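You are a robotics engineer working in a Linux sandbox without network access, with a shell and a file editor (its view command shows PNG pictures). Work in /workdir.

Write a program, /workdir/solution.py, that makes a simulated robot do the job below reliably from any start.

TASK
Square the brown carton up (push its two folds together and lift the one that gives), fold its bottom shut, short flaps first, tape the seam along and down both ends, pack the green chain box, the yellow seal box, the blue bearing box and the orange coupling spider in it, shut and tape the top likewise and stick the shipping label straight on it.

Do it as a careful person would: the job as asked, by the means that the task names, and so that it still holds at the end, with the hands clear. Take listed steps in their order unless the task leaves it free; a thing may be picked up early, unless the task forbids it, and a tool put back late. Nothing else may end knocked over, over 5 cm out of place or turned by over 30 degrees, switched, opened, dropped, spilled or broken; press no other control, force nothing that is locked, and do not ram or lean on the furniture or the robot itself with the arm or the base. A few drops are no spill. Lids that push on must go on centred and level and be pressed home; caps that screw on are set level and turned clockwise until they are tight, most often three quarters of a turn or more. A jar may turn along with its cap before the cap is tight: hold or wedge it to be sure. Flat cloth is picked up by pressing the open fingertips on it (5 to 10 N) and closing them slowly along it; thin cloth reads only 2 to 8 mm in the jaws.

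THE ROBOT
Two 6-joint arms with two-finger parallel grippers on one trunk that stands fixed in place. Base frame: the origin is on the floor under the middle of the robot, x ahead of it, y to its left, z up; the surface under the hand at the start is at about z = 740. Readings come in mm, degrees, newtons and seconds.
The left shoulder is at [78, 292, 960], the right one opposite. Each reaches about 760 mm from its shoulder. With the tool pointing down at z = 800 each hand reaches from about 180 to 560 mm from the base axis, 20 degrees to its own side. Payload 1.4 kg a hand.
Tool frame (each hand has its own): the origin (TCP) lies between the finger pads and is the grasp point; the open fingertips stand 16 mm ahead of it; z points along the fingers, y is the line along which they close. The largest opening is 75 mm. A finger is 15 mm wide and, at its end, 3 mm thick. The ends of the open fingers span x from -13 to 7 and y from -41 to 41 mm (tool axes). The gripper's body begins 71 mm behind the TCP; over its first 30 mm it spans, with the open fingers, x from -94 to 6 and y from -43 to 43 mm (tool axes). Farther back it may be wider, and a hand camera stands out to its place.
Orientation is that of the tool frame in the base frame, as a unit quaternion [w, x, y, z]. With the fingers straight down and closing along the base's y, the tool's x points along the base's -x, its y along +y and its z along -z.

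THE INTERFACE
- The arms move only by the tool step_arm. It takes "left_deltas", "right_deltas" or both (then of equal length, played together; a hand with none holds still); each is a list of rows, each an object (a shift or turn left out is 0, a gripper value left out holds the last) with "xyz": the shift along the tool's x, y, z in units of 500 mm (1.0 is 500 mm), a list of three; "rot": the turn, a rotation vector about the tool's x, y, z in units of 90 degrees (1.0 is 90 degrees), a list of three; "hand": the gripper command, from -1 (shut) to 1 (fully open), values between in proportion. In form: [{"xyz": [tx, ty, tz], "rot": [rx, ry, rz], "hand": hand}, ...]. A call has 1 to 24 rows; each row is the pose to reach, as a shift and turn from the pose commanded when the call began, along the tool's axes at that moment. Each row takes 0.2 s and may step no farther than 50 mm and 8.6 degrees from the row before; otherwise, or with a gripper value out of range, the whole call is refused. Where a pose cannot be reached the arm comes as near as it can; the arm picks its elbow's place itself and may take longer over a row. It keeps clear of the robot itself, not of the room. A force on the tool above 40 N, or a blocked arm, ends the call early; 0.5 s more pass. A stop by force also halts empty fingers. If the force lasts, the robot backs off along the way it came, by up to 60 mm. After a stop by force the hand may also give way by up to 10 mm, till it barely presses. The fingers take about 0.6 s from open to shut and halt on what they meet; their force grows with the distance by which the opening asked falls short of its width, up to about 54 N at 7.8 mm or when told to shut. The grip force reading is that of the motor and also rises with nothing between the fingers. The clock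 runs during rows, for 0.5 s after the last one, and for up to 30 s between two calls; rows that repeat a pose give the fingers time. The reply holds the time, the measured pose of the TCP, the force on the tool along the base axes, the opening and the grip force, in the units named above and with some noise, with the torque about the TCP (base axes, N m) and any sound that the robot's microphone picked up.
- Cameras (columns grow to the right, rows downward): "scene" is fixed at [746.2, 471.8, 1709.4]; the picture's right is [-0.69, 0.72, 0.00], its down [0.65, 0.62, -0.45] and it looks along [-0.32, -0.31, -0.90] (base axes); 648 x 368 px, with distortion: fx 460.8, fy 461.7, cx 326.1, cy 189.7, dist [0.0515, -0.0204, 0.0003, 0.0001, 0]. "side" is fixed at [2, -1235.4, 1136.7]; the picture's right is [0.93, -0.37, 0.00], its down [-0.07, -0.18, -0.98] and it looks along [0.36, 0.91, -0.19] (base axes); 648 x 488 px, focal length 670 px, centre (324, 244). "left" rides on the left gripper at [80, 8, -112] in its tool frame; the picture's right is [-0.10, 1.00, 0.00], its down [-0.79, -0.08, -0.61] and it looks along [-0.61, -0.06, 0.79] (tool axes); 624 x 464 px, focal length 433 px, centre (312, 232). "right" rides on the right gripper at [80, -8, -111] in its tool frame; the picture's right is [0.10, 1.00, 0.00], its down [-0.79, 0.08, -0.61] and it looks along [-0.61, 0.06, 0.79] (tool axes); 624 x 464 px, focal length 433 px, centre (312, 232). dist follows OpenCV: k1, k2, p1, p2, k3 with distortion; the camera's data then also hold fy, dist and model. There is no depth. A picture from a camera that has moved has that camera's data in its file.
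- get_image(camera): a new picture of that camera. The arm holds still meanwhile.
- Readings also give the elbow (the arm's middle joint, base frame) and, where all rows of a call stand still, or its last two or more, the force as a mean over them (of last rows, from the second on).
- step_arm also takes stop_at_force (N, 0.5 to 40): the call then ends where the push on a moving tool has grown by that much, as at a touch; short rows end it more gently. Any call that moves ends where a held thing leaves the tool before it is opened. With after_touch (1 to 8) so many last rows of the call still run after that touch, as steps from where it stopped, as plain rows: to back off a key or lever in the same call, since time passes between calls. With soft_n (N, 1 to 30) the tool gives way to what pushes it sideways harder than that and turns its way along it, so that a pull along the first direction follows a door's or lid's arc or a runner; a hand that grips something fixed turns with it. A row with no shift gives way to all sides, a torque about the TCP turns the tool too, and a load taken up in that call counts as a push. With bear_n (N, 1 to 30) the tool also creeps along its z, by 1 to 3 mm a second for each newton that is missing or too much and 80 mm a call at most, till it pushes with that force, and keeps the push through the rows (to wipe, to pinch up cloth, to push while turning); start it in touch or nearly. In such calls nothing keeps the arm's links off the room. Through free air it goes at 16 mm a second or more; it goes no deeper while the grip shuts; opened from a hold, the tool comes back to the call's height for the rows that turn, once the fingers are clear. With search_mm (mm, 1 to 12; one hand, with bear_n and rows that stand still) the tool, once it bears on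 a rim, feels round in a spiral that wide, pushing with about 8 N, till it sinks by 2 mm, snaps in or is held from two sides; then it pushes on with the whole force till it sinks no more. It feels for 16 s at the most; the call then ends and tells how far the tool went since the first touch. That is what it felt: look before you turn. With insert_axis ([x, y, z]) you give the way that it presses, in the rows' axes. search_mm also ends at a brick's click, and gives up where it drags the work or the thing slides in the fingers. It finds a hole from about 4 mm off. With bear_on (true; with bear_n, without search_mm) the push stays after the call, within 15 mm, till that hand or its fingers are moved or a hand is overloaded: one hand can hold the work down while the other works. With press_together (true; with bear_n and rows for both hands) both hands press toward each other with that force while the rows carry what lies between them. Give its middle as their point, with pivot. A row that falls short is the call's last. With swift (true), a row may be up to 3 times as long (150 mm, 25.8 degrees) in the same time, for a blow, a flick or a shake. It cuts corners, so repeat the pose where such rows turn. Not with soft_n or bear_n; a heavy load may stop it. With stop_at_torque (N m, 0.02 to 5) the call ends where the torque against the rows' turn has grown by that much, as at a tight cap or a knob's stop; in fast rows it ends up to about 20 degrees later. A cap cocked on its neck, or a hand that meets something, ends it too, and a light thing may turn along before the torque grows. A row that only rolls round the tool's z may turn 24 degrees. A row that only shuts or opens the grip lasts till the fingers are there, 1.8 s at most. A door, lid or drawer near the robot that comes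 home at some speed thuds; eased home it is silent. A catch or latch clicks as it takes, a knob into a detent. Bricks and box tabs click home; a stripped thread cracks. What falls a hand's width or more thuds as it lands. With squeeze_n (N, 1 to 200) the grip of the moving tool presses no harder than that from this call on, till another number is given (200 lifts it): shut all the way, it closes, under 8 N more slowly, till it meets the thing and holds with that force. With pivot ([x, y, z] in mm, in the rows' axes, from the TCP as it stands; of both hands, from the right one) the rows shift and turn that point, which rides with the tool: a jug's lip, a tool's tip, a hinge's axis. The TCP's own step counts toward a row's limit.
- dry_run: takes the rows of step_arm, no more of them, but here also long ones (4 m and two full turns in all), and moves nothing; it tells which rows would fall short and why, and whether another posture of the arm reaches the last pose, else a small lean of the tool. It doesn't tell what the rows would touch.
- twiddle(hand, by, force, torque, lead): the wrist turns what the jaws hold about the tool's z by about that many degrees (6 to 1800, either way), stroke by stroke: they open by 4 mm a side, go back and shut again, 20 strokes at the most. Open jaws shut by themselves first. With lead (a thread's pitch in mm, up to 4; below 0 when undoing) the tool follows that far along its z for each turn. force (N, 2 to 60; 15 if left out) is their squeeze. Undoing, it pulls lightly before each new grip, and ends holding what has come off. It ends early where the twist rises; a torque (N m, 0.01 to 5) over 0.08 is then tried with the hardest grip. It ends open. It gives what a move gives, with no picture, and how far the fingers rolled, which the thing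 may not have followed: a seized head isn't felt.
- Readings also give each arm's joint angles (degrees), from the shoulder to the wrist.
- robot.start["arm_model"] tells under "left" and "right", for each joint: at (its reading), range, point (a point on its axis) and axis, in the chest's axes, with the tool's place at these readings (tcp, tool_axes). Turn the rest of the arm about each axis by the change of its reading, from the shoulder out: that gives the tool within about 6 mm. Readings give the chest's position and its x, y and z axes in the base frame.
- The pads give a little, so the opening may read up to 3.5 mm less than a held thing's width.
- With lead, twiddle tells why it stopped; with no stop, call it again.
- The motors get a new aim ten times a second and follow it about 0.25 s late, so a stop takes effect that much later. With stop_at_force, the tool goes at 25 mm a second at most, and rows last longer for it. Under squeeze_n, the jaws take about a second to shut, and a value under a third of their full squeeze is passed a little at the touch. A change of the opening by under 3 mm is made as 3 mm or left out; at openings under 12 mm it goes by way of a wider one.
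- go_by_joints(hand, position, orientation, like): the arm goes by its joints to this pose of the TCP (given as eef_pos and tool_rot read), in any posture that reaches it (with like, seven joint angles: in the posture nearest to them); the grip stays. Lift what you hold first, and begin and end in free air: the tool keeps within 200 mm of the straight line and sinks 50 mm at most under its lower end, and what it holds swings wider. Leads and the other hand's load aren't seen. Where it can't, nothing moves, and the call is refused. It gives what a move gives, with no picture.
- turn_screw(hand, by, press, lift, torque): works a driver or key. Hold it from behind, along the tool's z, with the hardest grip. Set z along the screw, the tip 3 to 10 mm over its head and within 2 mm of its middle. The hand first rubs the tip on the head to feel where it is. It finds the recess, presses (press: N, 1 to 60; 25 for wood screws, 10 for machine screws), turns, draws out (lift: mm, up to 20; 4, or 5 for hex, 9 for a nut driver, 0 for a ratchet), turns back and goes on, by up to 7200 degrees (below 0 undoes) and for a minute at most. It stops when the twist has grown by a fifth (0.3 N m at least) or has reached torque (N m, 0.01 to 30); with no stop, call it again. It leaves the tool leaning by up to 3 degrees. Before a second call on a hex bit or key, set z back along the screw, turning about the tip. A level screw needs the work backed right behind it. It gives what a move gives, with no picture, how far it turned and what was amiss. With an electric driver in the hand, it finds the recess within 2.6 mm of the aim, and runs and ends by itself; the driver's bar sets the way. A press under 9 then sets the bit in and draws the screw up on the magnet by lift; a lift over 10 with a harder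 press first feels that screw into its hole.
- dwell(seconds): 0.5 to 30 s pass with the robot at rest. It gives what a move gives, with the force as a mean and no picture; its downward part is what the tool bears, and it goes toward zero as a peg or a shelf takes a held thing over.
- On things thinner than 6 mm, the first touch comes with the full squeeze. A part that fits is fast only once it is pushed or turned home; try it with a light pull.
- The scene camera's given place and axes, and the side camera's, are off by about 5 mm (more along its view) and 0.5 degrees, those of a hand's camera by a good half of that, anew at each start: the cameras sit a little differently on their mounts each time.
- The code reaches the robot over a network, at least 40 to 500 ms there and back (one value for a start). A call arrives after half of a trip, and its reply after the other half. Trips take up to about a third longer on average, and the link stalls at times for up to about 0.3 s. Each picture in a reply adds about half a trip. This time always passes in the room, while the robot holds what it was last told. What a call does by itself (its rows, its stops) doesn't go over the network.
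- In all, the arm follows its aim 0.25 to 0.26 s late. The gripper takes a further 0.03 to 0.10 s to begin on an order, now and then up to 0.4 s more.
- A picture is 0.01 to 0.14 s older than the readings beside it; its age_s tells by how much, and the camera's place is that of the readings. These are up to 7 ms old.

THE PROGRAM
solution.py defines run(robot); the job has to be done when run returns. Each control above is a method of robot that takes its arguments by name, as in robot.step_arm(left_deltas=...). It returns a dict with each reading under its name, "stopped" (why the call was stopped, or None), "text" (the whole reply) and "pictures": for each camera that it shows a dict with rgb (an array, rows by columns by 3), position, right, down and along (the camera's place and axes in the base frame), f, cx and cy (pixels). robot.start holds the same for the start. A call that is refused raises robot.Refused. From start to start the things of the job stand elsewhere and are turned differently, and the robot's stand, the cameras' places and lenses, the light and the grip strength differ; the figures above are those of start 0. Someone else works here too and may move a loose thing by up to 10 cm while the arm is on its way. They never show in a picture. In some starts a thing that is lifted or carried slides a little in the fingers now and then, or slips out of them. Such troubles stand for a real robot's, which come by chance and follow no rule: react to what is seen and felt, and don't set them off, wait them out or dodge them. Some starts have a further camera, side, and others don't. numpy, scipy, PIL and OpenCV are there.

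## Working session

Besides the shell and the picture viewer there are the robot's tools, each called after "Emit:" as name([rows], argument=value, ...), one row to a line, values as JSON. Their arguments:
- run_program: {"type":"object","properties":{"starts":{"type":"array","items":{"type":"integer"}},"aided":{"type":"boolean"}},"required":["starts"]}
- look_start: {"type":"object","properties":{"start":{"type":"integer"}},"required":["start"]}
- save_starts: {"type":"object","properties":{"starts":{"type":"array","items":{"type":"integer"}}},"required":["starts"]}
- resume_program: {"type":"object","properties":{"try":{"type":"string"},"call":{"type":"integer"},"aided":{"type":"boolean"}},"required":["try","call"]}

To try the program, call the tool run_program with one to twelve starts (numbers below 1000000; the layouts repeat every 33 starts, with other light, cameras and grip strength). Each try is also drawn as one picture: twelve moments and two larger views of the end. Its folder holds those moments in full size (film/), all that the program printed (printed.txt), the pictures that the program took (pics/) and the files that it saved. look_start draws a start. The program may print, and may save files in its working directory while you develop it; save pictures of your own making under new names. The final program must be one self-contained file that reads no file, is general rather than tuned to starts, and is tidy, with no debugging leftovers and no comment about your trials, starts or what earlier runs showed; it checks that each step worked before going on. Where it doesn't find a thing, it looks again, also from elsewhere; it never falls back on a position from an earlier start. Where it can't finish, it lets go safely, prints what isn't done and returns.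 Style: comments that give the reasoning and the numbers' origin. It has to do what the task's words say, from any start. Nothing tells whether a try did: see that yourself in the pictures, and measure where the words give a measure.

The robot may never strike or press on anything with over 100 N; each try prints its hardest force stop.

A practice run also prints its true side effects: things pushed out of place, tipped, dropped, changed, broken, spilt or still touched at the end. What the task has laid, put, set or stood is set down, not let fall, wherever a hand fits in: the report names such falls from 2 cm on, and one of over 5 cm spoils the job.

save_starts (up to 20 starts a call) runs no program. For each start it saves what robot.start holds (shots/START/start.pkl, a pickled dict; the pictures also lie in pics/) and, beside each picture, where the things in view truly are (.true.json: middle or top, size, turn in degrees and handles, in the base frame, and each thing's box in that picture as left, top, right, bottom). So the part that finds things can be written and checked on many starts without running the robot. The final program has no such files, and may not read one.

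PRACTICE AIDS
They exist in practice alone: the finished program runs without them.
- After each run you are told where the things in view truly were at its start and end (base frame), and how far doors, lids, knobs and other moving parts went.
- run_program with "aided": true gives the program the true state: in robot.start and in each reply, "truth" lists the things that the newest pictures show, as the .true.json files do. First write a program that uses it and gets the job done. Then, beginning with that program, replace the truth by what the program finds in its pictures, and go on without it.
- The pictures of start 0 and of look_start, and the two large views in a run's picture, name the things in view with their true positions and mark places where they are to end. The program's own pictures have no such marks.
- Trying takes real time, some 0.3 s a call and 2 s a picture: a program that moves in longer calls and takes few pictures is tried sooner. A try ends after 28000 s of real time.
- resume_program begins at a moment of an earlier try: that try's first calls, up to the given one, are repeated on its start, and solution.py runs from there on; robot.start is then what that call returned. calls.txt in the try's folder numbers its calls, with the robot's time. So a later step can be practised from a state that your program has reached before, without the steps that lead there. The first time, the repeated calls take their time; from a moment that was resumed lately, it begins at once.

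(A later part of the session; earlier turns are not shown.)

```bash
cd /workdir && cat src/a_base.py src/c_rig.py
```

```text
"""Erect a flat carton, tape its bottom, pack it, tape its top and label it.

Lengths are in mm, angles in degrees, forces in N, all in the robot's base frame.
"""
import math

import cv2
import numpy as np
from scipy.optimize import least_squares
from scipy.spatial.transform import Rotation

X, Y, Z = np.eye(3)
TABLE = 740.0


class Trouble(Exception):
    """A step did not work and could not be made to."""


class Slipped(Trouble):
    """A held thing has left the fingers."""


# ------------------------------------------------------------------ geometry

def vec(*numbers):
    return np.array(numbers, float)


def unit(v):
    v = np.asarray(v, float)
    return v / np.linalg.norm(v, axis=-1, keepdims=True)


def norm(v):
    return np.linalg.norm(v, axis=-1)


def sin(degrees):
    return np.sin(np.radians(degrees))


def cos(degrees):
    return np.cos(np.radians(degrees))


def wrap(degrees, period=360):
    return (degrees + period / 2) % period - period / 2


def heading(degrees):
    return vec(cos(degrees), sin(degrees), 0)


def bearing(v):
    return math.degrees(math.atan2(v[1], v[0]))


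def turn(rotvec):
    """Matrix of a rotation vector given in degrees."""
    return Rotation.from_rotvec(np.radians(rotvec)).as_matrix()


def rotvec(R):
    return np.degrees(Rotation.from_matrix(R).as_rotvec())


def frame(z, x=None, y=None):
    """Axes (as columns) with this z and with x or y as near to the given one as can be."""
    z = unit(z)
    if x is None:
        x = np.cross(y, z)
    x = unit(x - z * (x @ z))
    return np.column_stack([x, np.cross(z, x), z])


class Box:
    """An obstacle: middle, half sizes and axes."""

    def __init__(self, middle, half, axes=np.eye(3)):
        self.middle, self.half, self.axes = vec(*middle), vec(*half), axes

    def distance(self, points):
        d = np.abs((points - self.middle) @ self.axes) - self.half
        return norm(np.maximum(d, 0)) + np.minimum(d.max(-1), 0)


# -------------------------------------------------------------------- motion

REST = vec(-10, -30, 75, 80, 90, 0)     # a posture high up and out of the other arm's way
# Detours keep off the joints' ends, and off the stretched elbow, where straight steps of the tool go astray.
FREE_RANGE = RANGE + vec((8, -8), (8, -8), (28, -10), (8, -8), (8, -8), (8, -8))


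class Aim:
    """Where a hand is to be, its opening, and the forces that it is to exert there as (point, force)."""

    def __init__(self, p, R, opening=None, pushes=()):
        self.p, self.R, self.opening, self.pushes = p, R, opening, list(pushes)
        self.tip = p + R @ FINGERTIP


def at_tip(tip, R, opening=None, force=None):
    return Aim(tip - R @ FINGERTIP, R, opening, [] if force is None else [(tip, force)])


def tool(towards, lean=0.0, roll=0.0):
    """Tool axes with the fingers down and the camera on the side `towards`. A lean swings the fingertips to that
    side, and a roll swings them to its left."""
    return turn(Z * towards) @ turn(Y * -lean) @ vec(X, -Y, -Z) @ turn(X * roll)


class Rig:
    """Both arms: their readings, straight moves, and planned moves that keep clear of things."""

    def __init__(self, robot):
        self.robot = robot
        self.left, self.right = self.arms = Arm('left'), Arm('right')
        # The plate and the mast of the robot's own stand, and the wall to the left of the bench.
        self.fixtures = [Box((0, 0, 800), (143, 400, 100)), Box((-60, 0, 1200), (55, 55, 400)),
                         Box((400, 830, 1000), (900, 100, 900))]
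        self.bench = self.carton = self.gun = self.feeder = None
        self.things, self.heard, self.doubts = [], [], []
        self.random = np.random.default_rng(0)
        self.read(robot.start)
        for arm in self.arms:
            arm.aim = arm.read_pose

    def other(self, arm):
        return self.right if arm is self.left else self.left

    def read(self, reply):
        self.reply = reply
        for arm in self.arms:
            arm.reading = vec(*reply[arm.name + '_joint angles'])[JOINTS]
            w, x, y, z = reply[arm.name + '_tool_rot']
            arm.read_pose = vec(*reply[arm.name + '_eef_pos']), Rotation.from_quat([x, y, z, w]).as_matrix()
            arm.force = vec(*reply[arm.name + '_force'])
            arm.opening = reply[arm.name + '_grip_width']
        if reply.get('heard'):
            self.heard.append(str(reply['heard']))
        return reply

    def hears(self, sound):
        return any(sound in heard for heard in self.heard)

    def anchor(self, arm):
        """Rows count from the commanded pose. A stop sets that to a measured one, which is then known only to
        within the arm's sag; a move by joints to where the hand is makes it exact again."""
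        p, R = arm.read_pose
        x, y, z, w = Rotation.from_matrix(R).as_quat()
        try:
            self.read(self.robot.go_by_joints(hand=arm.name, position=p.tolist(), orientation=[w, x, y, z],
                                              like=np.insert(arm.reading, 2, 0).tolist()))
            arm.aim, arm.adrift = (p, R), False
        except self.robot.Refused:
            pass

    def command(self, arm, aim):
        """The pose to ask for, so that the soft arm truly gets to the aim and pushes as told."""
        q, spare = arm.ik(aim.p, aim.R)
        if spare < -12:
            raise Trouble(f'the {arm.name} hand cannot reach {np.round(aim.p)}')
        give = sum((arm.give(q, point, force) for point, force in aim.pushes), np.zeros(6))
        return arm.chain(np.clip(q + give + arm.trim - arm.offset, RANGE[:, 0] + 1, RANGE[:, 1] - 1)) + (aim.opening,)

    def move(self, aims, step=25.0, hold=0, **options):
        """Straight moves through each hand's aims, in step with each other. True if nothing stopped them."""
        aims = {arm: way if isinstance(way, list) else [way] for arm, way in aims.items()}
        return self.play({arm: [self.command(arm, aim) for aim in way] for arm, way in aims.items()},
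                         step, hold, **options)

    def play(self, poses, step=25.0, hold=0, **options):
        """Cut commanded poses into rows of `step` mm at most (8 degrees per 40 mm) and send them."""
        rows, last = {arm: [] for arm in poses}, {arm: arm.aim for arm in poses}
        for stage in zip(*poses.values()):
            legs = {arm: (*last[arm], p - last[arm][0], rotvec(last[arm][1].T @ R), opening)
                    for arm, (p, R, opening) in zip(poses, stage)}
            count = max(1, *(math.ceil(max(norm(leg[2]) / step, norm(leg[3]) / min(8, step / 2)))
                             for leg in legs.values()))
            for arm, (p, R, shift, spin, opening) in legs.items():
                rows[arm] += [(p + shift * k / count, R @ turn(spin * k / count), opening)
                              for k in range(1, count + 1)]
                last[arm] = rows[arm][-1][:2]
        for way in rows.values():
            way += way[-1:] * hold
        for first in range(0, len(next(iter(rows.values()))), 24):
            deltas = {}
            for arm, way in rows.items():
                p0, R0 = arm.aim
                deltas[arm.name + '_deltas'] = [
                    {'xyz': ((p - p0) @ R0 / 500).tolist(), 'rot': (rotvec(R0.T @ R) / 90).tolist(),
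                     **({} if opening is None else {'hand': float(np.clip(opening / 37.5 - 1, -1, 1))})}
                    for p, R, opening in way[first:first + 24]]
                arm.aim = way[first:first + 24][-1][:2]
            idle = {arm: arm.read_pose for arm in self.arms if arm not in rows}
            reply = self.read(self.robot.step_arm(**deltas, **options))
            short = any('out of reach' in key for key in reply)
            # A stop makes both hands' measured poses the commanded ones; a row that falls short ends the call.
            for arm in self.arms if reply['stopped'] else rows if short else ():
                arm.aim, arm.adrift = idle.get(arm, arm.read_pose), True
            for arm in self.arms:
                if arm.held and arm.opening < arm.held.kind.width - 12:
                    arm.held.pose[:2] = arm.balls(arm.q)[0][-len(arm.load):, :2].mean(0)
                    raise Slipped(f'the {self.release(arm).name} slipped out of the fingers')
            if reply['stopped'] or short:
                return False
        return True

    def settle(self, aims, within=1.2, tries=4):
        """Trim out what gravity and the joints' friction leave between free hands and their aims."""
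        for _ in range(tries):
            off = [arm for arm, aim in aims.items() if norm(aim.tip - arm.tip) > within and arm.force[2] < 12]
            if not off:
                break
            for arm in off:
                arm.trim = np.clip(arm.trim + 0.9 * (arm.ik(aims[arm].p, aims[arm].R)[0] - arm.q), -4, 4)
            self.move({arm: aims[arm] for arm in off}, hold=1)

    def correct(self, arm, error):
        """Trim a hand's later moves by this shift."""
        p, R = arm.pose
        arm.trim = arm.trim + arm.ik(p + error, R)[0] - arm.ik(p, R)[0]

    def release(self, arm):
        thing, arm.held, arm.load = arm.held, None, np.zeros((0, 4))
        return thing

    def grip(self, arm, opening, **options):
        return self.play({arm: [(*arm.aim, opening)]}, hold=3, **options)

    def shift(self, shifts, step=25.0, **options):
        """Move hands by so much from where they are commanded."""
        return self.play({arm: [(arm.aim[0] + d, arm.aim[1], None)] for arm, d in shifts.items()}, step, **options)

    def relax(self, *arms):
        """Take the push out of hands that press on something, leaving them where they are."""
        self.play({arm: [(*arm.read_pose, None)] for arm in arms}, step=15)

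    def wait(self, seconds):
        self.read(self.robot.dwell(seconds=seconds))

    def boxes(self, ignore=()):
        ignore = [*ignore, self.left.held, self.right.held]
        return self.fixtures + [box for thing in self.things if thing not in ignore for box in thing.boxes()]

    def room(self, ways, ignore=()):
        """Over all the hands' aims: the least joint travel to spare, and the least gap to what is not to be touched."""
        postures = {arm: arm.ik(vec(*(aim.p for aim in way)), vec(*(aim.R for aim in way))) for arm, way in ways.items()}
        spare = min(spare.min() for _, spare in postures.values())
        if spare < -12:
            return spare, spare
        return spare, min(self.clearance(arm, postures[arm][0], max(aim.opening or 0 for aim in way), ignore,
                                         postures.get(self.other(arm), [REST])[0], low=True).min()
                          for arm, way in ways.items())

    def clearance(self, arm, q, opening=None, ignore=(), partner=None, low=False):
        """Least gap between the arm in postures q and the table, the things, the fixtures and the other arm.
        With `low`, the fingers and their load are meant to be at the table."""
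        centres, radii = arm.balls(q, opening)
        gap = (centres[..., 2] - TABLE - radii)[..., HAND_BODY if low else slice(None)].min(-1)
        for box in self.boxes(ignore):
            gap = np.minimum(gap, (box.distance(centres[..., 2:, :]) - radii[2:]).min(-1))
        other = self.other(arm)
        theirs, their_radii = other.balls(other.q if partner is None else partner)
        squared = ((centres ** 2).sum(-1)[..., None] + (theirs ** 2).sum(-1)[..., None, :]
                   - 2 * centres @ np.swapaxes(theirs, -1, -2))
        # The robot itself keeps its links some 50 mm from the other arm, and refuses to come nearer.
        wider = np.maximum(*np.ix_(*(50 * (np.arange(len(sizes)) < 10) for sizes in (radii, their_radii))))
        gap = np.minimum(gap, (np.sqrt(np.maximum(squared, 0)) - radii[:, None] - their_radii - wider).min((-1, -2)))
        own = norm(centres[..., 12:, None, :] - centres[..., None, :4, :]) - radii[12:, None] - radii[:4]
        return np.minimum(gap, own.min((-1, -2)))

    def route(self, arm, goal, opening, margin=25.0):
        """Corners of a way through joint space; the margin shrinks toward ends that have less."""
        start = arm.q
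        ends = self.clearance(arm, np.array([start, goal]), opening)
        t = np.linspace(0, 1, 14)[:, None]

        def free(corners):
            q = corners[:, :-1, None] + t * np.diff(corners, axis=1)[:, :, None]
            q = q.reshape(len(corners), -1, 6)
            p = arm.fk(q)[0]
            need = np.minimum(margin, np.minimum(ends[0] - 3 + 0.15 * norm(p - p[:, :1]),
                                                 ends[1] - 3 + 0.15 * norm(p - p[:, -1:])))
            return (self.clearance(arm, q, opening) >= need).all(1)

        def best_near(way, spread):
            corners = np.repeat(way, 150 // len(way), 0)
            noise = self.random.normal(0, spread, (150, 1, 6)) + self.random.normal(0, spread / 2, corners[:, 2:].shape)
            corners[:, 1:-1] = np.clip(corners[:, 1:-1] + noise, *FREE_RANGE.T)
            good = corners[free(corners)]
            # What is carried is kept low, where a slip does it no harm.
            cost = np.abs(np.diff(good, axis=1)).max(-1).sum(-1) + bool(arm.held) * arm.fk(good)[0][..., 2].max(-1)
            return good[cost.argmin()] if len(good) else None

        if free(np.linspace(start, goal, 3)[None])[0]:
            return [goal]
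        for spread, count in ((10, 1), (8, 2), (20, 1), (15, 2), (30, 1), (25, 2), (40, 2), (25, 3), (40, 3)):
            straight = np.linspace(start, goal, count + 2)
            way = best_near(straight[None], spread)
            if way is not None:
                for _ in range(2 * bool(arm.held)):
                    shorter = best_near(np.linspace(way, straight, 6), 3)
                    way = way if shorter is None else shorter
                return list(way[1:])
        return None

    def go(self, arm, goal, opening=None):
        """Bring a hand through free air to an aim or a posture."""
        if arm.tip[2] < TABLE + 25:
            self.shift({arm: 50 * Z}, 12)
        arm.trim, step = np.zeros(6), 30 if len(arm.load) else 42
        if isinstance(goal, Aim):
            opening, final = goal.opening, self.command(arm, goal)
            goal = arm.ik(goal.p, goal.R)[0]
        else:
            final = arm.chain(goal - arm.offset) + (opening,)
        for _ in range(3):
            if arm.adrift:
                self.anchor(arm)
            corners = self.route(arm, goal, max(arm.opening, opening or 0))
            if corners is None:
                raise Trouble(f'no free way for the {arm.name} arm')
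            poses, q = [], arm.q
            for corner in corners:
                p, R = arm.fk(np.linspace(q, corner, 20))
                length = max(norm(np.diff(p, axis=0)).sum() / step,
                             norm(rotvec(np.swapaxes(R[:-1], 1, 2) @ R[1:])).sum() * 6 / step)
                for posture in np.linspace(q, corner, math.ceil(length * 1.1) + 1)[1:]:
                    poses.append(arm.chain(posture - arm.offset) + (opening,))
                q = corner
            if self.play({arm: poses[:-1] + [final]}, step=48, hold=1):
                return
        raise Trouble(f'the {arm.name} arm was stopped on its way')
```

```bash
cd /workdir && cat src/d_eyes.py
```

```text
# ------------------------------------------------------------------ pictures

WIDTH, HEIGHT, FOCAL = 624, 464, 433.0
CENTRE = vec(311.5, 231.5)
# What the left hand's own open fingers and body hide in its picture; the right hand's is the mirror image.
OWN_HAND = [[(195, 183), (208, 200), (206, 440), (0, 464), (10, 380), (150, 235)],
            [(424, 163), (416, 175), (440, 372), (624, 372), (624, 330), (520, 245)],
            [(318, 380), (624, 365), (624, 464), (206, 464), (206, 440), (318, 432)]]


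def open_view(arm):
    hidden = np.zeros((HEIGHT, WIDTH), np.uint8)
    for corners in OWN_HAND:
        cv2.fillPoly(hidden, [np.int32(corners)], 1)
    return cv2.dilate(hidden, np.ones((25, 25), np.uint8))[:, ::arm.side] == 0


def project(camera, points):
    """Pixels and depths of points for one camera or a stack of cameras."""
    place, axes = camera
    v = (points - place[..., None, :]) @ axes
    return CENTRE + FOCAL * v[..., :2] / np.maximum(v[..., 2:], 1), v[..., 2]


def lookup(mask, pixels):
    """A mask's values at pixels; False outside the picture."""
    u, v = np.round(np.moveaxis(pixels, -1, 0)).astype(int)
    inside = (u >= 0) & (u < WIDTH) & (v >= 0) & (v < HEIGHT)
    return inside & mask[np.clip(v, 0, HEIGHT - 1), np.clip(u, 0, WIDTH - 1)]


def behind_balls(eye, points, centres, radii):
    """Which points are hidden from the eye (or eyes) by any of the balls."""
    sight = points - eye[..., None, :]
    to_ball = centres - eye[..., None, :]
    along = unit(sight) @ np.swapaxes(to_ball, -1, -2)
    miss = (to_ball ** 2).sum(-1)[..., None, :] - along ** 2
    return ((miss < radii ** 2) & (along > 0) & (along < norm(sight)[..., None])).any(-1)


class Shot:
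    """A hand camera's picture with the joint readings at which it was taken."""

    def __init__(self, arm, reading, rgb, hiding):
        self.arm, self.reading, self.rgb, self.hiding = arm, reading, rgb, hiding
        self.clear = open_view(arm)
        self.wobble = np.zeros(6)
        # Logarithms make edges equally strong in light and shade; differences of them give the hue.
        r, g, b = np.moveaxis(np.log(cv2.GaussianBlur(np.float32(rgb), (0, 0), 0.8) + 10), -1, 0)
        self.tones = np.dstack([(r + 2 * g + b) / 4, 2.5 * (r - g), 2 * (g - b)])
        self.soft = cv2.GaussianBlur(self.tones, (0, 0), 1.5)

    @property
    def camera(self):
        return self.arm.camera(self.reading + self.arm.offset, self.arm.mount + self.wobble)

    @property
    def hues(self):
        """Tones against the bench top's, which takes the camera's colour cast out, and the glare: how much lighter
        a place is than its wider surroundings."""
        around = cv2.medianBlur(np.uint8(self.tones[::4, ::4, 0] * 45), 61) / np.float32(45)
        return np.dstack([np.float32(self.tones - self.arm.bench_tone), self.tones[..., 0] - cv2.resize(around, (WIDTH, HEIGHT))])

    def shows(self, points, camera):
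        return lookup(self.clear, project(camera, points)[0]) & ~behind_balls(camera[0], points, *self.hiding)

    def sample(self, image, pixels):
        flat = np.float32(pixels).reshape(len(pixels), -1, 2)
        values = cv2.remap(image, flat, None, cv2.INTER_LINEAR, borderMode=cv2.BORDER_REPLICATE)
        return values.reshape(*pixels.shape[:-1], -1)


def rays(camera, pixels):
    return unit(np.concatenate([(pixels - CENTRE) / FOCAL, np.ones((*pixels.shape[:-1], 1))], -1)) @ camera[1].T


class Blocks:
    """A thing's shape as blocks, each given as (middle, axes, half sizes)."""

    def __init__(self, blocks):
        self.middle, self.axes, self.half = (np.array(part, float) for part in zip(*blocks))

    def place(self, index, local):
        return self.middle[index] + np.einsum('nij,nj->ni', self.axes[index], local * self.half[index])

    def cast(self, eye, directions):
        """For each ray the block that it meets first (-1: none), the distance and the face's normal."""
        origin = np.einsum('bij,bi->bj', self.axes, eye - self.middle)
        way = np.einsum('bij,ni->nbj', self.axes, directions) + 1e-9
        near = (-np.sign(way) * self.half - origin) / way
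        far = (np.sign(way) * self.half - origin) / way
        depth = np.where((near.max(-1) < far.min(-1)) & (near.max(-1) > 0), near.max(-1), np.inf)
        first, n = depth.argmin(1), np.arange(len(directions))
        face = near[n, first].argmax(-1)
        normal = -self.axes[first, :, face] * np.sign(way[n, first, face])[:, None]
        return np.where(np.isfinite(depth[n, first]), first, -1), depth[n, first], normal

    def edges(self, shot, camera, spacing):
        """Points on the edges that the shot should show: block, place in it, and the outward normal in the picture."""
        index, local, along = [], [], []
        for b, half in enumerate(self.half):
            eye = (camera[0] - self.middle[b]) @ self.axes[b]
            for k, i, j in ((0, 1, 2), (1, 2, 0), (2, 0, 1)):
                count = int(2 * half[k] / spacing)
                for si, sj in ((1, 1), (1, -1), (-1, 1), (-1, -1)):
                    faces = int(si * eye[i] > half[i]) + int(sj * eye[j] > half[j])
                    # A board's narrow side hardly differs from its face, so only its outline counts.
                    if count and (faces == 1 or faces == 2 and half.min() > 5):
                        points = np.zeros((count, 3))
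                        points[:, k], points[:, i], points[:, j] = (np.arange(count) * 2 + 1) / count - 1, si, sj
                        index += [b] * count
                        local += list(points)
                        along += [self.axes[b, :, k]] * count
        index, local = np.array(index), np.array(local)
        points = self.place(index, local)
        pixels = project(camera, points)[0]
        normal = unit(project(camera, points + along)[0] - pixels + 1e-9) @ vec([0, 1], [-1, 0])
        normal *= np.sign(((pixels - project(camera, self.middle[index])[0]) * normal).sum(1) + 1e-9)[:, None]
        inner, outer = (self.cast(camera[0], rays(camera, pixels + s * normal)) for s in (-0.7, 2.5))
        distinct = (outer[0] < 0) | (outer[1] > norm(points - camera[0]) + 12) | ((inner[2] * outer[2]).sum(1) < 0.7)
        unhidden = (inner[1] > norm(points - camera[0]) - 8) & (outer[1] > norm(points - camera[0]) - 8)
        keep = distinct & unhidden & shot.shows(points, camera)
        return index[keep], local[keep], normal[keep]


def find_edges(shot, pixels, normals, reach):
    """The strongest edge within `reach` pixels along each normal: its offset and its strength."""
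    steps = np.arange(-reach - 1, reach + 2)
    sideways = normals @ vec([0, 1], [-1, 0])
    grid = (pixels[:, None, None] + steps[:, None, None] * normals[:, None, None]
            + vec(-2, 0, 2)[:, None] * sideways[:, None, None])
    profile = shot.sample(shot.tones, grid).mean(2)
    slope = norm(profile[:, 2:] - profile[:, :-2]) * lookup(shot.clear, grid[:, 1:-1, 1])
    peak = np.zeros_like(slope)
    peak[:, 1:-1] = slope[:, 1:-1] * (slope[:, 1:-1] >= np.maximum(slope[:, 2:], slope[:, :-2]))
    best = (np.sqrt(np.minimum(peak, 0.5)) * np.exp(-0.5 * (steps[1:-1] / reach) ** 2)).argmax(1).clip(1, 2 * reach - 1)
    before, at, after = (slope[np.arange(len(best)), best + k] for k in (-1, 0, 1))
    fraction = np.clip((after - before) / (2 * np.maximum(2 * at - before - after, 1e-6)), -0.5, 0.5)
    return best - reach + fraction, peak[np.arange(len(best)), best]


def fit(shots, thing, unknowns, reaches=(12, 8, 5, 3, 3), spacing=7.0, keep=True):
    """Adjust the unknowns till the thing's edges lie on those in the shots.

    Each unknown is (array, spread): the array is changed in place, and held to its first value with that
    spread. Returns the share of the expected edge points that were found within 1.5 pixels or 1.3 mm."""
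    slots = [(array, k) for array, spread in unknowns for k in np.flatnonzero(np.broadcast_to(spread, array.shape))]
    spreads = np.concatenate([np.broadcast_to(spread, array.shape).ravel() for array, spread in unknowns])
    spreads = spreads[spreads > 0]
    prior = vec(*(array[k] for array, k in slots))

    def misses(values):
        for (array, k), value in zip(slots, values):
            array[k] = value
        blocks = Blocks(thing.blocks())
        return np.concatenate([(project(shot.camera, blocks.place(index, local))[0] * normal).sum(1) - target
                               for shot, index, local, normal, target in matches])

    values = prior.copy()
    for reach in reaches:
        blocks, matches, strength, within = Blocks(thing.blocks()), [], [], []
        for shot in shots:
            camera = shot.camera
            index, local, normal = blocks.edges(shot, camera, spacing)
            if len(index):
                pixels, depth = project(camera, blocks.place(index, local))
                offset, found = find_edges(shot, pixels, normal, reach)
                matches.append((shot, index, local, normal, (pixels * normal).sum(1) + offset))
                strength.append(found)
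                within.append(np.clip(1.3 * FOCAL / depth, 1.5, 3))
        if not matches:
            return 0.0
        # Grain alone gives slopes of about 0.03. Points along one edge err together, so each counts a quarter.
        trust = 0.25 * np.clip((np.concatenate(strength) - 0.03) / 0.1, 0, 1)
        miss = misses(values)
        slopes = np.column_stack([misses(values + step) - miss for step in np.eye(len(values)) * 0.01]) / 0.01
        change = np.zeros(len(values))
        for scale in np.geomspace(reach, max(1, reach / 4), 8):
            weight = trust / (1 + ((miss + slopes @ change) / scale) ** 2) ** 2
            change = -np.linalg.solve(slopes.T @ (slopes * weight[:, None]) + np.diag(spreads ** -2.0),
                                      slopes.T @ (weight * miss) + (values - prior) / spreads ** 2)
        values = values + change
        miss = misses(values)
    if not keep:
        misses(prior)
    return np.mean((np.abs(miss) < np.concatenate(within)) & (trust > 0.05))


def contrast(shots, thing, shifts, spacing):
    """For each shift of a thing the sum of the contrasts across its edges in the shots, and the number of points."""
    blocks, total, count = Blocks(thing.blocks()), np.zeros(len(shifts)), 0
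    for shot in shots:
        index, local, normal = blocks.edges(shot, shot.camera, spacing)
        if len(index):
            pixels = project(shot.camera, (blocks.place(index, local) + shifts[:, None]).reshape(-1, 3))[0]
            pixels = pixels.reshape(len(shifts), -1, 2)
            step = norm(shot.sample(shot.soft, pixels + 2.5 * normal) - shot.sample(shot.soft, pixels - 2.5 * normal))
            total += (np.sqrt(np.minimum(step, 0.8)) * lookup(shot.clear, pixels)).sum(1)
            count += len(index)
    return total, count


def search(shots, thing, span, yaws, step=3.0, spacing=9.0):
    """Try shifts of up to `span` mm and these turns on a thing; leave it where its edges meet the most contrast."""
    pose = thing.pose
    steps = np.arange(-span, span + 1, step)
    shifts = np.stack(np.meshgrid(steps, steps, [0]), -1).reshape(-1, 3)
    first, best = pose.copy(), (-1, pose.copy())
    for yaw in yaws:
        pose[2] = first[2] + yaw
        total, count = contrast(shots, thing, shifts, spacing)
        if total.max() / (count + 10) > best[0]:
            best = total.max() / (count + 10), np.r_[first[:2] + shifts[total.argmax(), :2], pose[2:]]
    pose[:] = best[1]
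    return best[0]


def sweep(shots, thing, angles, k, values):
    """Try these values for one of a thing's angles and leave it at the best; an edge on plain card counts against."""
    scores = []
    for angles[k] in values:
        total, count = contrast(shots, thing, np.zeros((1, 3)), 7.0)
        scores.append(total[0] - 0.3 * count)
    angles[k] = values[np.argmax(scores)]


def viewpoints(rig, arm, points, distance, lowest=50, side=None, count=30000):
    """Postures from which the hand's camera sees the points, and which of them each one shows."""
    random, middle = rig.random, points.mean(0)
    up = random.uniform(lowest, min(90, lowest + 50), count)
    round_ = random.uniform(-180, 180, count) if side is None else random.normal(side, 15, count)
    back = np.column_stack([cos(up) * cos(round_), cos(up) * sin(round_), sin(up)])
    right = unit(np.cross(back, random.normal(size=(count, 3))))
    # The free part of the picture is its upper half, so the camera aims 12 degrees under the middle.
    axes = np.stack([right, np.cross(right, back), -back], -1) @ turn(X * -12)
    place, own_axes = arm.camera(arm.q)
    p, R = arm.pose
    tool = axes @ own_axes.T @ R
    eye = middle + back * random.uniform(*distance, (count, 1))
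    q, spare = arm.ik(eye - tool @ (R.T @ (place - p)), tool)
    q = q[spare > 8][:500]
    q = q[rig.clearance(arm, q, 75) > 30]
    cameras = arm.camera(q)
    other = rig.other(arm)
    return q, lookup(open_view(arm), project(cameras, points)[0]) & ~behind_balls(cameras[0], points, *other.balls(other.q))


def snap(rig, arm):
    other = rig.other(arm)
    rgb = rig.robot.get_image(camera=arm.name)['pictures'][arm.name]['rgb']
    return Shot(arm, arm.reading, rgb, other.balls(other.q))


def look(rig, arm, points, distance=(300, 480), lowest=50, side=None, facing=None, unlike=()):
    """A picture of the points from a posture that shows most of them and is not far away. It may be wanted from
    a `side`, square to a face that is `facing` some way, or from elsewhere than the shots `unlike`."""
    for widen in (0, 60, 150):
        q, seen = viewpoints(rig, arm, points, (distance[0], distance[1] + widen), lowest - widen / 6, side)
        views, worth = unit(arm.camera(q)[0] - points.mean(0)), seen.mean(1)
        if facing is not None:
            worth = worth * np.minimum(views @ facing * 2, 1)
        for shot in unlike:
            worth = worth * np.clip(norm(views - unit(shot.camera[0] - points.mean(0))) * 2, 0.3, 1)
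        for best in np.argsort(np.abs(q - arm.q).max(1) / 600 - worth)[:3]:
            if rig.route(arm, q[best], 75) is not None:
                rig.go(arm, q[best], 75)
                return snap(rig, arm)
    raise Trouble(f'the {arm.name} camera finds no view')


def patch(middle, half, yaw=0.0, count=5):
    """A level grid of points."""
    steps = np.linspace(-1, 1, count)
    return vec(*(middle + a * half[0] * heading(yaw) + b * half[1] * heading(yaw + 90) for a in steps for b in steps))


class Plan:
    """A level grid on which pictures are laid together, as if seen from straight above."""

    def __init__(self, low, high, cell):
        self.low, self.cell = vec(*low), cell
        self.xy = np.stack(np.meshgrid(*(np.arange(a, b, cell) for a, b in zip(low, high)), indexing='ij'), -1)

    def lay(self, shots, z, colour):
        """For each shot and cell: 1 where that colour is seen at height z, 0 where another is, NaN if unseen."""
        points = np.dstack([self.xy, np.full(self.xy.shape[:2], z)])
        layers = []
        for shot in shots:
            camera = shot.camera
            pixels = project(camera, points.reshape(-1, 3))[0].reshape(self.xy.shape)
            seen = lookup(shot.clear, pixels)
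            seen[seen] = ~behind_balls(camera[0], points[seen], *shot.hiding)
            layers.append(np.where(seen, colour(*np.moveaxis(shot.sample(shot.hues, pixels), -1, 0)), np.nan))
        return np.array(layers)

    def share(self, shots, z, colour):
        layers = self.lay(shots, z, colour)
        return np.nansum(layers, 0) / np.maximum(np.isfinite(layers).sum(0), 1)

    def match(self, parts, yaws, size, allowed=True):
        """The place and turn at which outlines fit best. Each part is (share map, test of points in the thing's
        axes); the score is the share inside the outline less that in a band round it, at best 1."""
        steps = np.arange(-int(size / self.cell), int(size / self.cell) + 1) * self.cell
        grid = np.stack(np.meshgrid(steps, steps, indexing='ij'), -1)
        best = (-1, None)
        for yaw in yaws:
            score = 0
            for share, outline in parts:
                inside = np.uint8(outline(*np.moveaxis(grid @ turn(Z * yaw)[:2, :2], -1, 0)))
                band = cv2.dilate(inside, np.ones((9, 9), np.uint8)) - inside
                kernel = np.float32(inside / inside.sum() - band / band.sum())
                score = score + cv2.filter2D(np.float32(share), -1, kernel, borderType=cv2.BORDER_CONSTANT) / len(parts)
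            score = score * allowed
            if score.max() > best[0]:
                best = (score.max(), np.append(self.xy[np.unravel_index(score.argmax(), score.shape)], yaw))
        return best
```

```bash
cd /workdir && cat src/e_things.py src/f_survey.py
```

```text
# -------------------------------------------------------------------- things

# The carton as measured in pictures: inside sizes, board, hinge heights above its middle, flaps.
LONG, SHORT, BOARD = 210.0, 150.0, 3.4
HINGE = {LONG: 50.5, SHORT: 46.5}
FLAP, SLOT = 74.5, 3.5


def carton_blocks(middle, axes, opened, flaps):
    """Walls and flaps of a carton. Its x runs along the long walls and its z through the tube; `opened` is the
    angle between its walls, and `flaps` holds the angles of the four flaps at +z, then of those at -z."""
    corners = [s * LONG / 2 * X + t * SHORT / 2 * heading(opened) for s, t in ((-1, -1), (1, -1), (1, 1), (-1, 1))]
    walls, leaves = [], [[], []]
    for k, length in enumerate((LONG, SHORT, LONG, SHORT)):
        a, b = corners[k], corners[(k + 1) % 4]
        along = (b - a) / length
        out = vec(along[1], -along[0], 0)
        centre = (a + b) / 2 + out * BOARD / 2
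        walls.append((centre, vec(along, out, Z).T, (length / 2, BOARD / 2, HINGE[length])))
        for end, up in enumerate((Z, -Z)):
            angle = flaps[4 * end + k]
            way, face = cos(angle) * up - sin(angle) * out, cos(angle) * out + sin(angle) * up
            leaves[end].append((centre + up * HINGE[length] + way * FLAP / 2, vec(along, face, way).T,
                                (length / 2 - SLOT, BOARD / 2, FLAP / 2)))
    return [(middle + axes @ c, axes @ R, half) for c, R, half in walls + leaves[0] + leaves[1]]


class Carton:
    """The carton at pose (x, y, yaw). `attitude` holds its axes at yaw 0; its z points to its bottom flaps.
    It starts flat, with its walls 2 degrees apart, as the folds do not shut quite."""

    name = 'carton'

    def __init__(self, pose, attitude=vec(X, Z, -Y).T, opened=2.0, flaps=(0,) * 8):
        self.pose, self.attitude, self.opened, self.flaps = vec(*pose), attitude, vec(opened), vec(*flaps)

    def moved(self, pose):
        return Carton(pose, self.attitude, self.opened[0], self.flaps)

    @property
    def axes(self):
        return turn(Z * self.pose[2]) @ self.attitude

    def blocks(self):
        blocks = carton_blocks(vec(*self.pose[:2], 0), self.axes, self.opened[0], self.flaps)
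        rise = TABLE - min(middle[2] - np.abs(axes[2]) @ half for middle, axes, half in blocks)
        return [(middle + Z * rise, axes, half) for middle, axes, half in blocks]

    @property
    def middle(self):
        return np.mean([wall[0] for wall in self.blocks()[:4]], 0)

    def corners(self):
        signs = vec(*((a, b, c) for a in (-1, 1) for b in (-1, 1) for c in (-1, 1)))
        return np.concatenate([middle + signs * half @ axes.T for middle, axes, half in self.blocks()])

    def boxes(self):
        local = self.corners() @ self.axes
        return [Box(self.axes @ (local.max(0) + local.min(0)) / 2, np.ptp(local, axis=0) / 2, self.axes)]

    def points(self):
        return self.corners()[::3]

    def wall(self, towards):
        """The wall that faces most nearly that way: its number, its middle and its outward normal."""
        walls = self.blocks()[:4]
        k = int(np.argmax([axes[:, 1] @ towards for _, axes, _ in walls]))
        return k, walls[k][0], walls[k][1][:, 1]

    def flap(self, towards):
        """That wall's upper flap on the standing carton: its number, its hinge's middle and the way inward."""
        k, middle, out = self.wall(towards)
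        return k + 4 * (self.axes[2, 2] < 0), middle + Z * HINGE[(LONG, SHORT)[k % 2]], -out

    def lengthwise(self, near):
        """The heading of its length, of the two the one nearer to `near`."""
        return near + wrap(bearing(self.axes[:, 0]) - near, 180)


def rectangle(length, width, x=0.0, y=0.0):
    return lambda u, v: (np.abs(u - x) < length / 2) & (np.abs(v - y) < width / 2)


# Colours as tests on (lightness, redness, yellowness, glare); limits from pictures in many lights.
COLOURS = {
    'brown': lambda light, red, yellow, _: (np.abs(red) < 0.3) & (yellow > -0.3) & (yellow < 0.45),
    'card': lambda light, red, yellow, _: (np.abs(red + 0.05) < 0.25) & (yellow > 0.09) & (yellow < 0.45),
    'green': lambda light, red, yellow, _: (red < -0.9) & (yellow > -0.4),
    'yellow': lambda light, red, yellow, _: (yellow > 0.5) & (red < 0.1),
    'blue': lambda light, red, yellow, _: (red < -0.8) & (yellow < -0.75),
    'orange': lambda light, red, yellow, _: (red > 0.35) & (yellow > 0.2),
    'red': lambda light, red, yellow, _: (red > 0.6) & (yellow < 0.15),
    'white': lambda light, red, yellow, _: (light > 0.1) & (red < -0.25) & (red > -0.9) & (yellow < -0.1),
    'dark': lambda light, red, yellow, _: (light < -0.1) & (red < -0.35) & (red > -1.1) & (yellow < -0.25),
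}
# Gloss washes these two out in about half of the views from above, but then they outshine the bench.
for hue in ('yellow', 'orange'):
    COLOURS['glossy ' + hue] = lambda *tones, hue=hue: COLOURS[hue](*tones) | (tones[3] > 0.12) & (tones[1] > -0.75)

# The goods: colour, length, width, height.
GOODS = {'green chain box': ('green', 100, 50, 24), 'yellow seal box': ('yellow', 88, 48, 30),
         'blue bearing box': ('blue', 55, 55, 20), 'orange coupling spider': ('orange', 54, 52, 18)}
LABEL_LENGTH, LABEL_WIDTH, LABEL_HEIGHT = 114.0, 76.0, 75.0
# The tape gun's x runs along its handle toward the roller, from the roll's middle; it lies on its steel plate.
HANDLE_Y, HANDLE_HEIGHT = -26.0, 28.0
ROLLER, ROLLER_RADIUS, GUN_WEIGHT = vec(108, -60, 29), 12.0, 4.1


def disc(radius):
    return lambda u, v: np.hypot(u, v) < radius


class Kind:
    """What a loose thing looks like.

    parts: its blocks as (x, y, turn, length, width, foot, top); marks: its coloured patches as (colour, height,
    outline); period: the turn after which it looks the same; bulk: boxes round it as (x, y, length, width, top);
    width and squeeze: how thick it is where it is gripped, and how hard."""

    def __init__(self, parts, marks, period, bulk, width=0, squeeze=0):
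        self.parts, self.marks, self.period, self.bulk = parts, marks, period, bulk
        self.width, self.squeeze = width, squeeze


def good_kind(colour, length, width, height):
    bulk, mark = [(0, 0, length, width, height)], 'glossy ' * (colour in ('yellow', 'orange')) + colour
    if colour == 'orange':
        legs = [(0, 0, angle, length, 10.2, 0, height) for angle in (0, 60, 120)]
        return Kind(legs, [(mark, height - 4, disc(24))], 60, bulk, 48, 10)
    return Kind([(0, 0, 0, length, width, 0, height)], [(mark, height - 4, rectangle(length, width))],
                90 if length == width else 180, bulk, width, 12)


KINDS = {name: good_kind(*good) for name, good in GOODS.items()}
KINDS['tape gun'] = Kind(
    [(-122, HANDLE_Y, 0, 125, 18, 12, 44)] + [(0, 0, angle, 108, 19, 5, 52) for angle in range(0, 180, 20)]
    + [(*ROLLER[:2], angle, 23, 7.6, 5, 53) for angle in range(0, 180, 36)],
    [('red', 38, rectangle(125, 24, -122, HANDLE_Y)), ('red', 52, disc(37))], 360,
    [(-122, HANDLE_Y, 126, 22, 45), (-8, 0, 128, 110, 58), (75, -45, 94, 60, 54)], 23, 200)
# The feeder's origin is its label's middle, and its x runs from the label's free end to the stuck one.
KINDS['label feeder'] = Kind(
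    [(27, 0, 0, 108, 116, 0, 74), (-31, 0, 0, 8, 98, 71, 74), (0, 0, 0, LABEL_LENGTH, LABEL_WIDTH, 74.8, 75.2)],
    [('white', 75, rectangle(LABEL_LENGTH, LABEL_WIDTH)),
     ('dark', 74, lambda u, v: rectangle(108, 116, 27)(u, v) & ~rectangle(LABEL_LENGTH, LABEL_WIDTH)(u, v))], 360,
    [(12, 0, 138, 116, 76)])
LID = 2 * HINGE[LONG] + BOARD
KINDS['label'] = Kind([(0, 0, 0, LABEL_LENGTH, LABEL_WIDTH, LID, LID + 0.4)],
                      [('white', LID, rectangle(LABEL_LENGTH, LABEL_WIDTH))], 180, [(0, 0, LABEL_LENGTH, LABEL_WIDTH, LID)])


class Thing:
    """A loose thing on the bench, at pose (x, y, yaw); `home` is the pose from which it was first taken."""

    def __init__(self, name):
        self.name, self.pose, self.home = name, vec(0, 0, 0), None

    @property
    def kind(self):
        return KINDS[self.name]

    @property
    def axes(self):
        return turn(Z * self.pose[2])

    def point(self, x=0.0, y=0.0, z=0.0):
        return vec(*self.pose[:2], TABLE) + self.axes @ vec(x, y, z)

    def blocks(self):
        return [(self.point(x, y, (foot + top) / 2), turn(Z * (self.pose[2] + angle)),
                 (length / 2, width / 2, (top - foot) / 2)) for x, y, angle, length, width, foot, top in self.kind.parts]

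    def boxes(self):
        return [Box(self.point(x, y, top / 2), (length / 2, width / 2, top / 2), self.axes)
                for x, y, length, width, top in self.kind.bulk]

    def points(self):
        """Points spread over its top, for a camera to aim at."""
        return np.concatenate([patch(box.middle + Z * box.half[2], box.half, self.pose[2], 3) for box in self.boxes()])

    def spot(self, shots, plan, allowed):
        """Take the pose at which its colours fit best; returns the score."""
        swing = self.kind.period / 2
        marks = [(plan.share(shots, TABLE + height, COLOURS[colour]), outline)
                 for colour, height, outline in self.kind.marks]
        size = max(norm(vec(abs(x) + length / 2, abs(y) + width / 2)) for x, y, length, width, _ in self.kind.bulk)
        score, pose = plan.match(marks, self.pose[2] + np.arange(-swing, swing, 6), size + 5 * plan.cell, allowed)
        self.pose[:] = pose
        return score

    def pin(self, shots):
        """Refine the pose on the edges in the shots; returns the share of edges found."""
        swing = 30 if self.kind.period < 180 else 12
        search(shots, self, 27.5, np.arange(-swing, swing + 1, 3), 2.5, 6.0)
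        return fit(shots, self, [(self.pose, vec(5, 5, 4))], (8, 5, 3, 3), 4.0)
# -------------------------------------------------------------------- survey

BENCH = Plan((130, -720), (900, 720), 5.0)
WOBBLE = vec(1, 1, 1, 0.2, 0.2, 0.2)    # what a calibrated camera still errs from picture to picture
# The two fingertips' outlines in the left hand's picture, in pixels from the middle of each tip.
TIP_OUTLINES = vec([(-42.7, 53), (-4.5, 0.2), (4.7, 1), (12.5, 26), (13.3, 69)],
                   [(-1.5, 70), (-6.3, 27.8), (-4.2, 1.3), (4.5, -0.2), (46, 47.8)])


def overview(rig, arm):
    """Four pictures that cover an arm's half of the bench."""
    rig.go(rig.other(arm), REST, 75)
    shots = [look(rig, arm, patch(vec(x, y * arm.side, TABLE), (160, 190)), (400, 520), 45)
             for x, y in ((330, 450), (620, 450), (620, 120), (330, 120))]
    # The bench top is the commonest brown; the carton is yellower, hence a lower percentile there.
    tones = np.concatenate([shot.tones[shot.clear] for shot in shots])
    brown = tones[(np.abs(tones[:, 1:] - 0.62) < 0.32).all(1)]
    arm.bench_tone = vec(*(np.percentile(brown[:, k], share) for k, share in enumerate((50, 50, 40))))
    return shots


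def measure_mount(arm, shots):
    """Where the camera sits on its hand, from where the open fingertips appear."""
    p, R = arm.pose
    tips = p + vec((6, -39 * arm.side, 16), (6, 39 * arm.side, 16)) @ R.T

    def pixels(shift):
        return project(arm.camera(arm.q, np.r_[shift, 0, 0, 0]), tips)[0]

    found = []
    for expected, corners in zip(pixels([0, 0, 0]), TIP_OUTLINES * (arm.side, 1)):
        points = np.concatenate([np.linspace(a, b, 8)[1:-1] for a, b in zip(corners, corners[1:])])
        normals = np.repeat(unit(np.diff(corners, axis=0)) @ vec([0, 1], [-1, 0]), 6, 0)
        places = expected + np.stack(np.meshgrid(*[np.arange(-28, 28.1, 0.5)] * 2), -1).reshape(-1, 1, 2)
        contrast = sum(np.minimum(norm(shot.sample(shot.tones, places + points + normals)
                                       - shot.sample(shot.tones, places + points - normals)), 1).mean(1)
                       for shot in shots)
        found.append(places[contrast.argmax(), 0])
    arm.mount[:3] = least_squares(lambda shift: (pixels(shift) - found).ravel(), np.zeros(3)).x


def spot_flat_carton(shots):
    """Rough place and turn of the flat carton, up to a half turn."""
    card = BENCH.share(shots, TABLE + 8, COLOURS['card'])
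    return Carton(BENCH.match([(card, rectangle(LONG + SHORT, 250))], range(-135, 45, 3), 260)[1])


def calibrate(rig, carton):
    """Find both arms' errors from pictures of the flat carton, taken in postures as unlike as can be.
    Moves `carton` to its place and returns the pictures; None if they do not agree."""
    shots = []
    for arm in rig.arms[::-1]:
        rig.go(rig.other(arm), REST, 75)
        q, seen = viewpoints(rig, arm, patch(carton.middle, (180, 125), carton.pose[2]), (280, 460), 35, count=80000)
        q = q[seen.mean(1) >= min(0.6, np.percentile(seen.mean(1), 70))]
        chosen = [q[0]]
        while len(chosen) < 8:
            chosen.append(q[norm((q[:, None] - chosen) * (1, 1, 1, 1, 1, 0.6)).min(1).argmax()])
        for posture in sorted(chosen, key=lambda posture: posture[5]):
            if rig.route(arm, posture, 75) is not None:
                rig.go(arm, posture, 75)
                shots.append(snap(rig, arm))
        measure_mount(arm, [shot for shot in shots if shot.arm is arm])
    return shots if solve_errors(rig, shots, carton) else None


def solve_errors(rig, shots, carton):
    # Spreads: the joints, the mount and the base err about this much from start to start.
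    errors = [unknown for arm in rig.arms for unknown in
              ((arm.offset, vec(0.7, 0.7, 0.7, 2.5, 2.5, 2.5)), (arm.mount, vec(0.5, 0.5, 0.5, 0.3, 0.3, 0.3)),
               (arm.seat, vec(6, 4, 4, 0.4, 0.7, 0)))]
    fit(shots, carton, errors + [(carton.pose, vec(15, 15, 3))], (45, 35, 25, 16, 10, 6, 4))
    # The slots between the flaps lie off the middle and tell the carton from its half-turned twin.
    shares = [[fit([shot], carton.moved(carton.pose + (0, 0, half)), [(shot.wobble, WOBBLE)], (4, 3), keep=False)
               for shot in shots] for half in (0, 180)]
    carton.pose[2] += 180 * np.mean(shares, 1).argmax()
    return np.percentile(np.max(shares, 0), 15) > 0.55


def bench_edges(shots):
    """The bench top's front, right and left edges: the sharpest steps between brown and not brown. Its sides are
    sought together, 1210 mm apart, as each is only partly in view."""
    brown = BENCH.share(shots, TABLE, COLOURS['brown'])
    xs, ys = BENCH.xy[:, 0, 0], BENCH.xy[0, :, 1]

    def rise(profile):
        return np.convolve(np.pad(profile, (5, 4), 'edge'), np.repeat([1, -1], 5), 'valid')

    front = xs[np.argmax(rise(brown[:, np.abs(ys) < 450].mean(1)) * (xs < 450))]
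    across, cells = rise(brown[(xs > front + 40) & (xs < front + 400)].mean(0)), int(1210 / BENCH.cell)
    right = ys[np.argmax(across[:-cells] - across[cells:])]
    return front, right, right + 1210


def card_boxes(shots):
    """The instruction card, an A3 sheet that leans back by 26 degrees on a stand, from the white strip at its foot."""
    foot = BENCH.share(shots, TABLE + 2, COLOURS['white']) - BENCH.share(shots, TABLE + 2, COLOURS['brown'])
    _, (x, y, yaw) = BENCH.match([(foot, rectangle(30, 420, 15))], range(-18, 19, 2), 240, BENCH.xy[..., 0] > 500)
    axes, leaning = turn(Z * yaw), turn(Z * yaw) @ turn(Y * 26)
    return [Box(vec(x, y, TABLE) + leaning @ vec(15, 0, 150), (20, 215, 152), leaning),
            Box(vec(x, y, TABLE) + axes @ vec(115, 0, 60), (85, 215, 60), axes)]


class Bench:
    """The bench top's edges, and the spot at which the carton is worked on."""

    def __init__(self, front, right, left):
        self.front, self.right, self.left = front, right, left
        # Nearer than 430 the leaning tape gun would meet the robot; the standing carton needs 120 of bench.
        self.spot = vec(max(430, front + 120), 20, TABLE)

    def bears(self, points, margin):
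        x, y = points[..., 0], points[..., 1]
        return (x > self.front + margin) & (x < self.front + 560) & (y > self.right + margin) & (y < self.left - margin)


def vacant(rig, plan, thing):
    """The cells of a plan where a thing may be: about the bench, and not in the card or in another thing."""
    points = np.dstack([plan.xy, np.full(plan.xy.shape[:2], TABLE + 5)])
    return rig.bench.bears(points, -30) & np.all([box.distance(points) > 5 for box in rig.boxes([thing])], 0)


def survey(rig):
    """Calibrate the arms and find everything. Till then, the hands keep high and away from the card's place."""
    stand = rig.fixtures
    rig.fixtures = stand + [Box((500, 0, 770), (400, 700, 60)), Box((850, 50, 900), (240, 320, 170))]
    for _ in range(3):
        for arm in rig.arms:
            arm.offset, arm.seat, arm.mount = np.zeros((3, 6))
        shots = overview(rig, rig.left) + overview(rig, rig.right)
        carton = spot_flat_carton(shots)
        more = calibrate(rig, carton)
        if more:
            break
    else:
        raise Trouble('the flat carton was not found')
    rig.bench = Bench(*bench_edges(shots + more))
    rig.fixtures = stand + card_boxes(shots + more)
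    rig.things.append(carton)
    # The large things come first, as the tape roll is as orange as the spider.
    for thing in map(Thing, ('tape gun', 'label feeder', *GOODS)):
        thing.spot(shots + more, BENCH, vacant(rig, BENCH, thing))
        rig.things.append(thing)
    rig.carton, rig.gun, rig.feeder, *_ = rig.things
    rig.go(rig.left, REST)


def sight(rig, thing, shot):
    """Find a thing in one picture, within 150 mm of where it was; it keeps its old pose if that fails. Its colours
    suggest places, and its edges decide."""
    before = thing.pose.copy()
    plan = Plan(before[:2] - 300, before[:2] + 300, 3.0)
    allowed = (norm(plan.xy - before[:2]) < 150) & vacant(rig, plan, thing)
    for _ in range(3):
        if thing.spot([shot], plan, allowed) < 0.15:
            break
        allowed &= norm(plan.xy - thing.pose[:2]) > 35
        if thing.pin([shot]) > 0.55:
            return True
        thing.pose[:] = before
    thing.pose[:] = before
    return False


def find(rig, arm, thing):
    """Look for a thing where it was, from farther and from elsewhere each time, and then all over the bench."""
    shots = []
    for distance in ((240, 340), (300, 400), (400, 520), None, (260, 400), (300, 400), (400, 520)):
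        if distance is None:
            thing.spot(overview(rig, rig.other(arm)) + overview(rig, arm), BENCH, vacant(rig, BENCH, thing))
            continue
        shots.append(look(rig, arm, thing.points(), distance, 45 if shots else 60, unlike=shots[-2:]))
        if sight(rig, thing, shots[-1]):
            return
    raise Trouble(f'the {thing.name} was not found')
```

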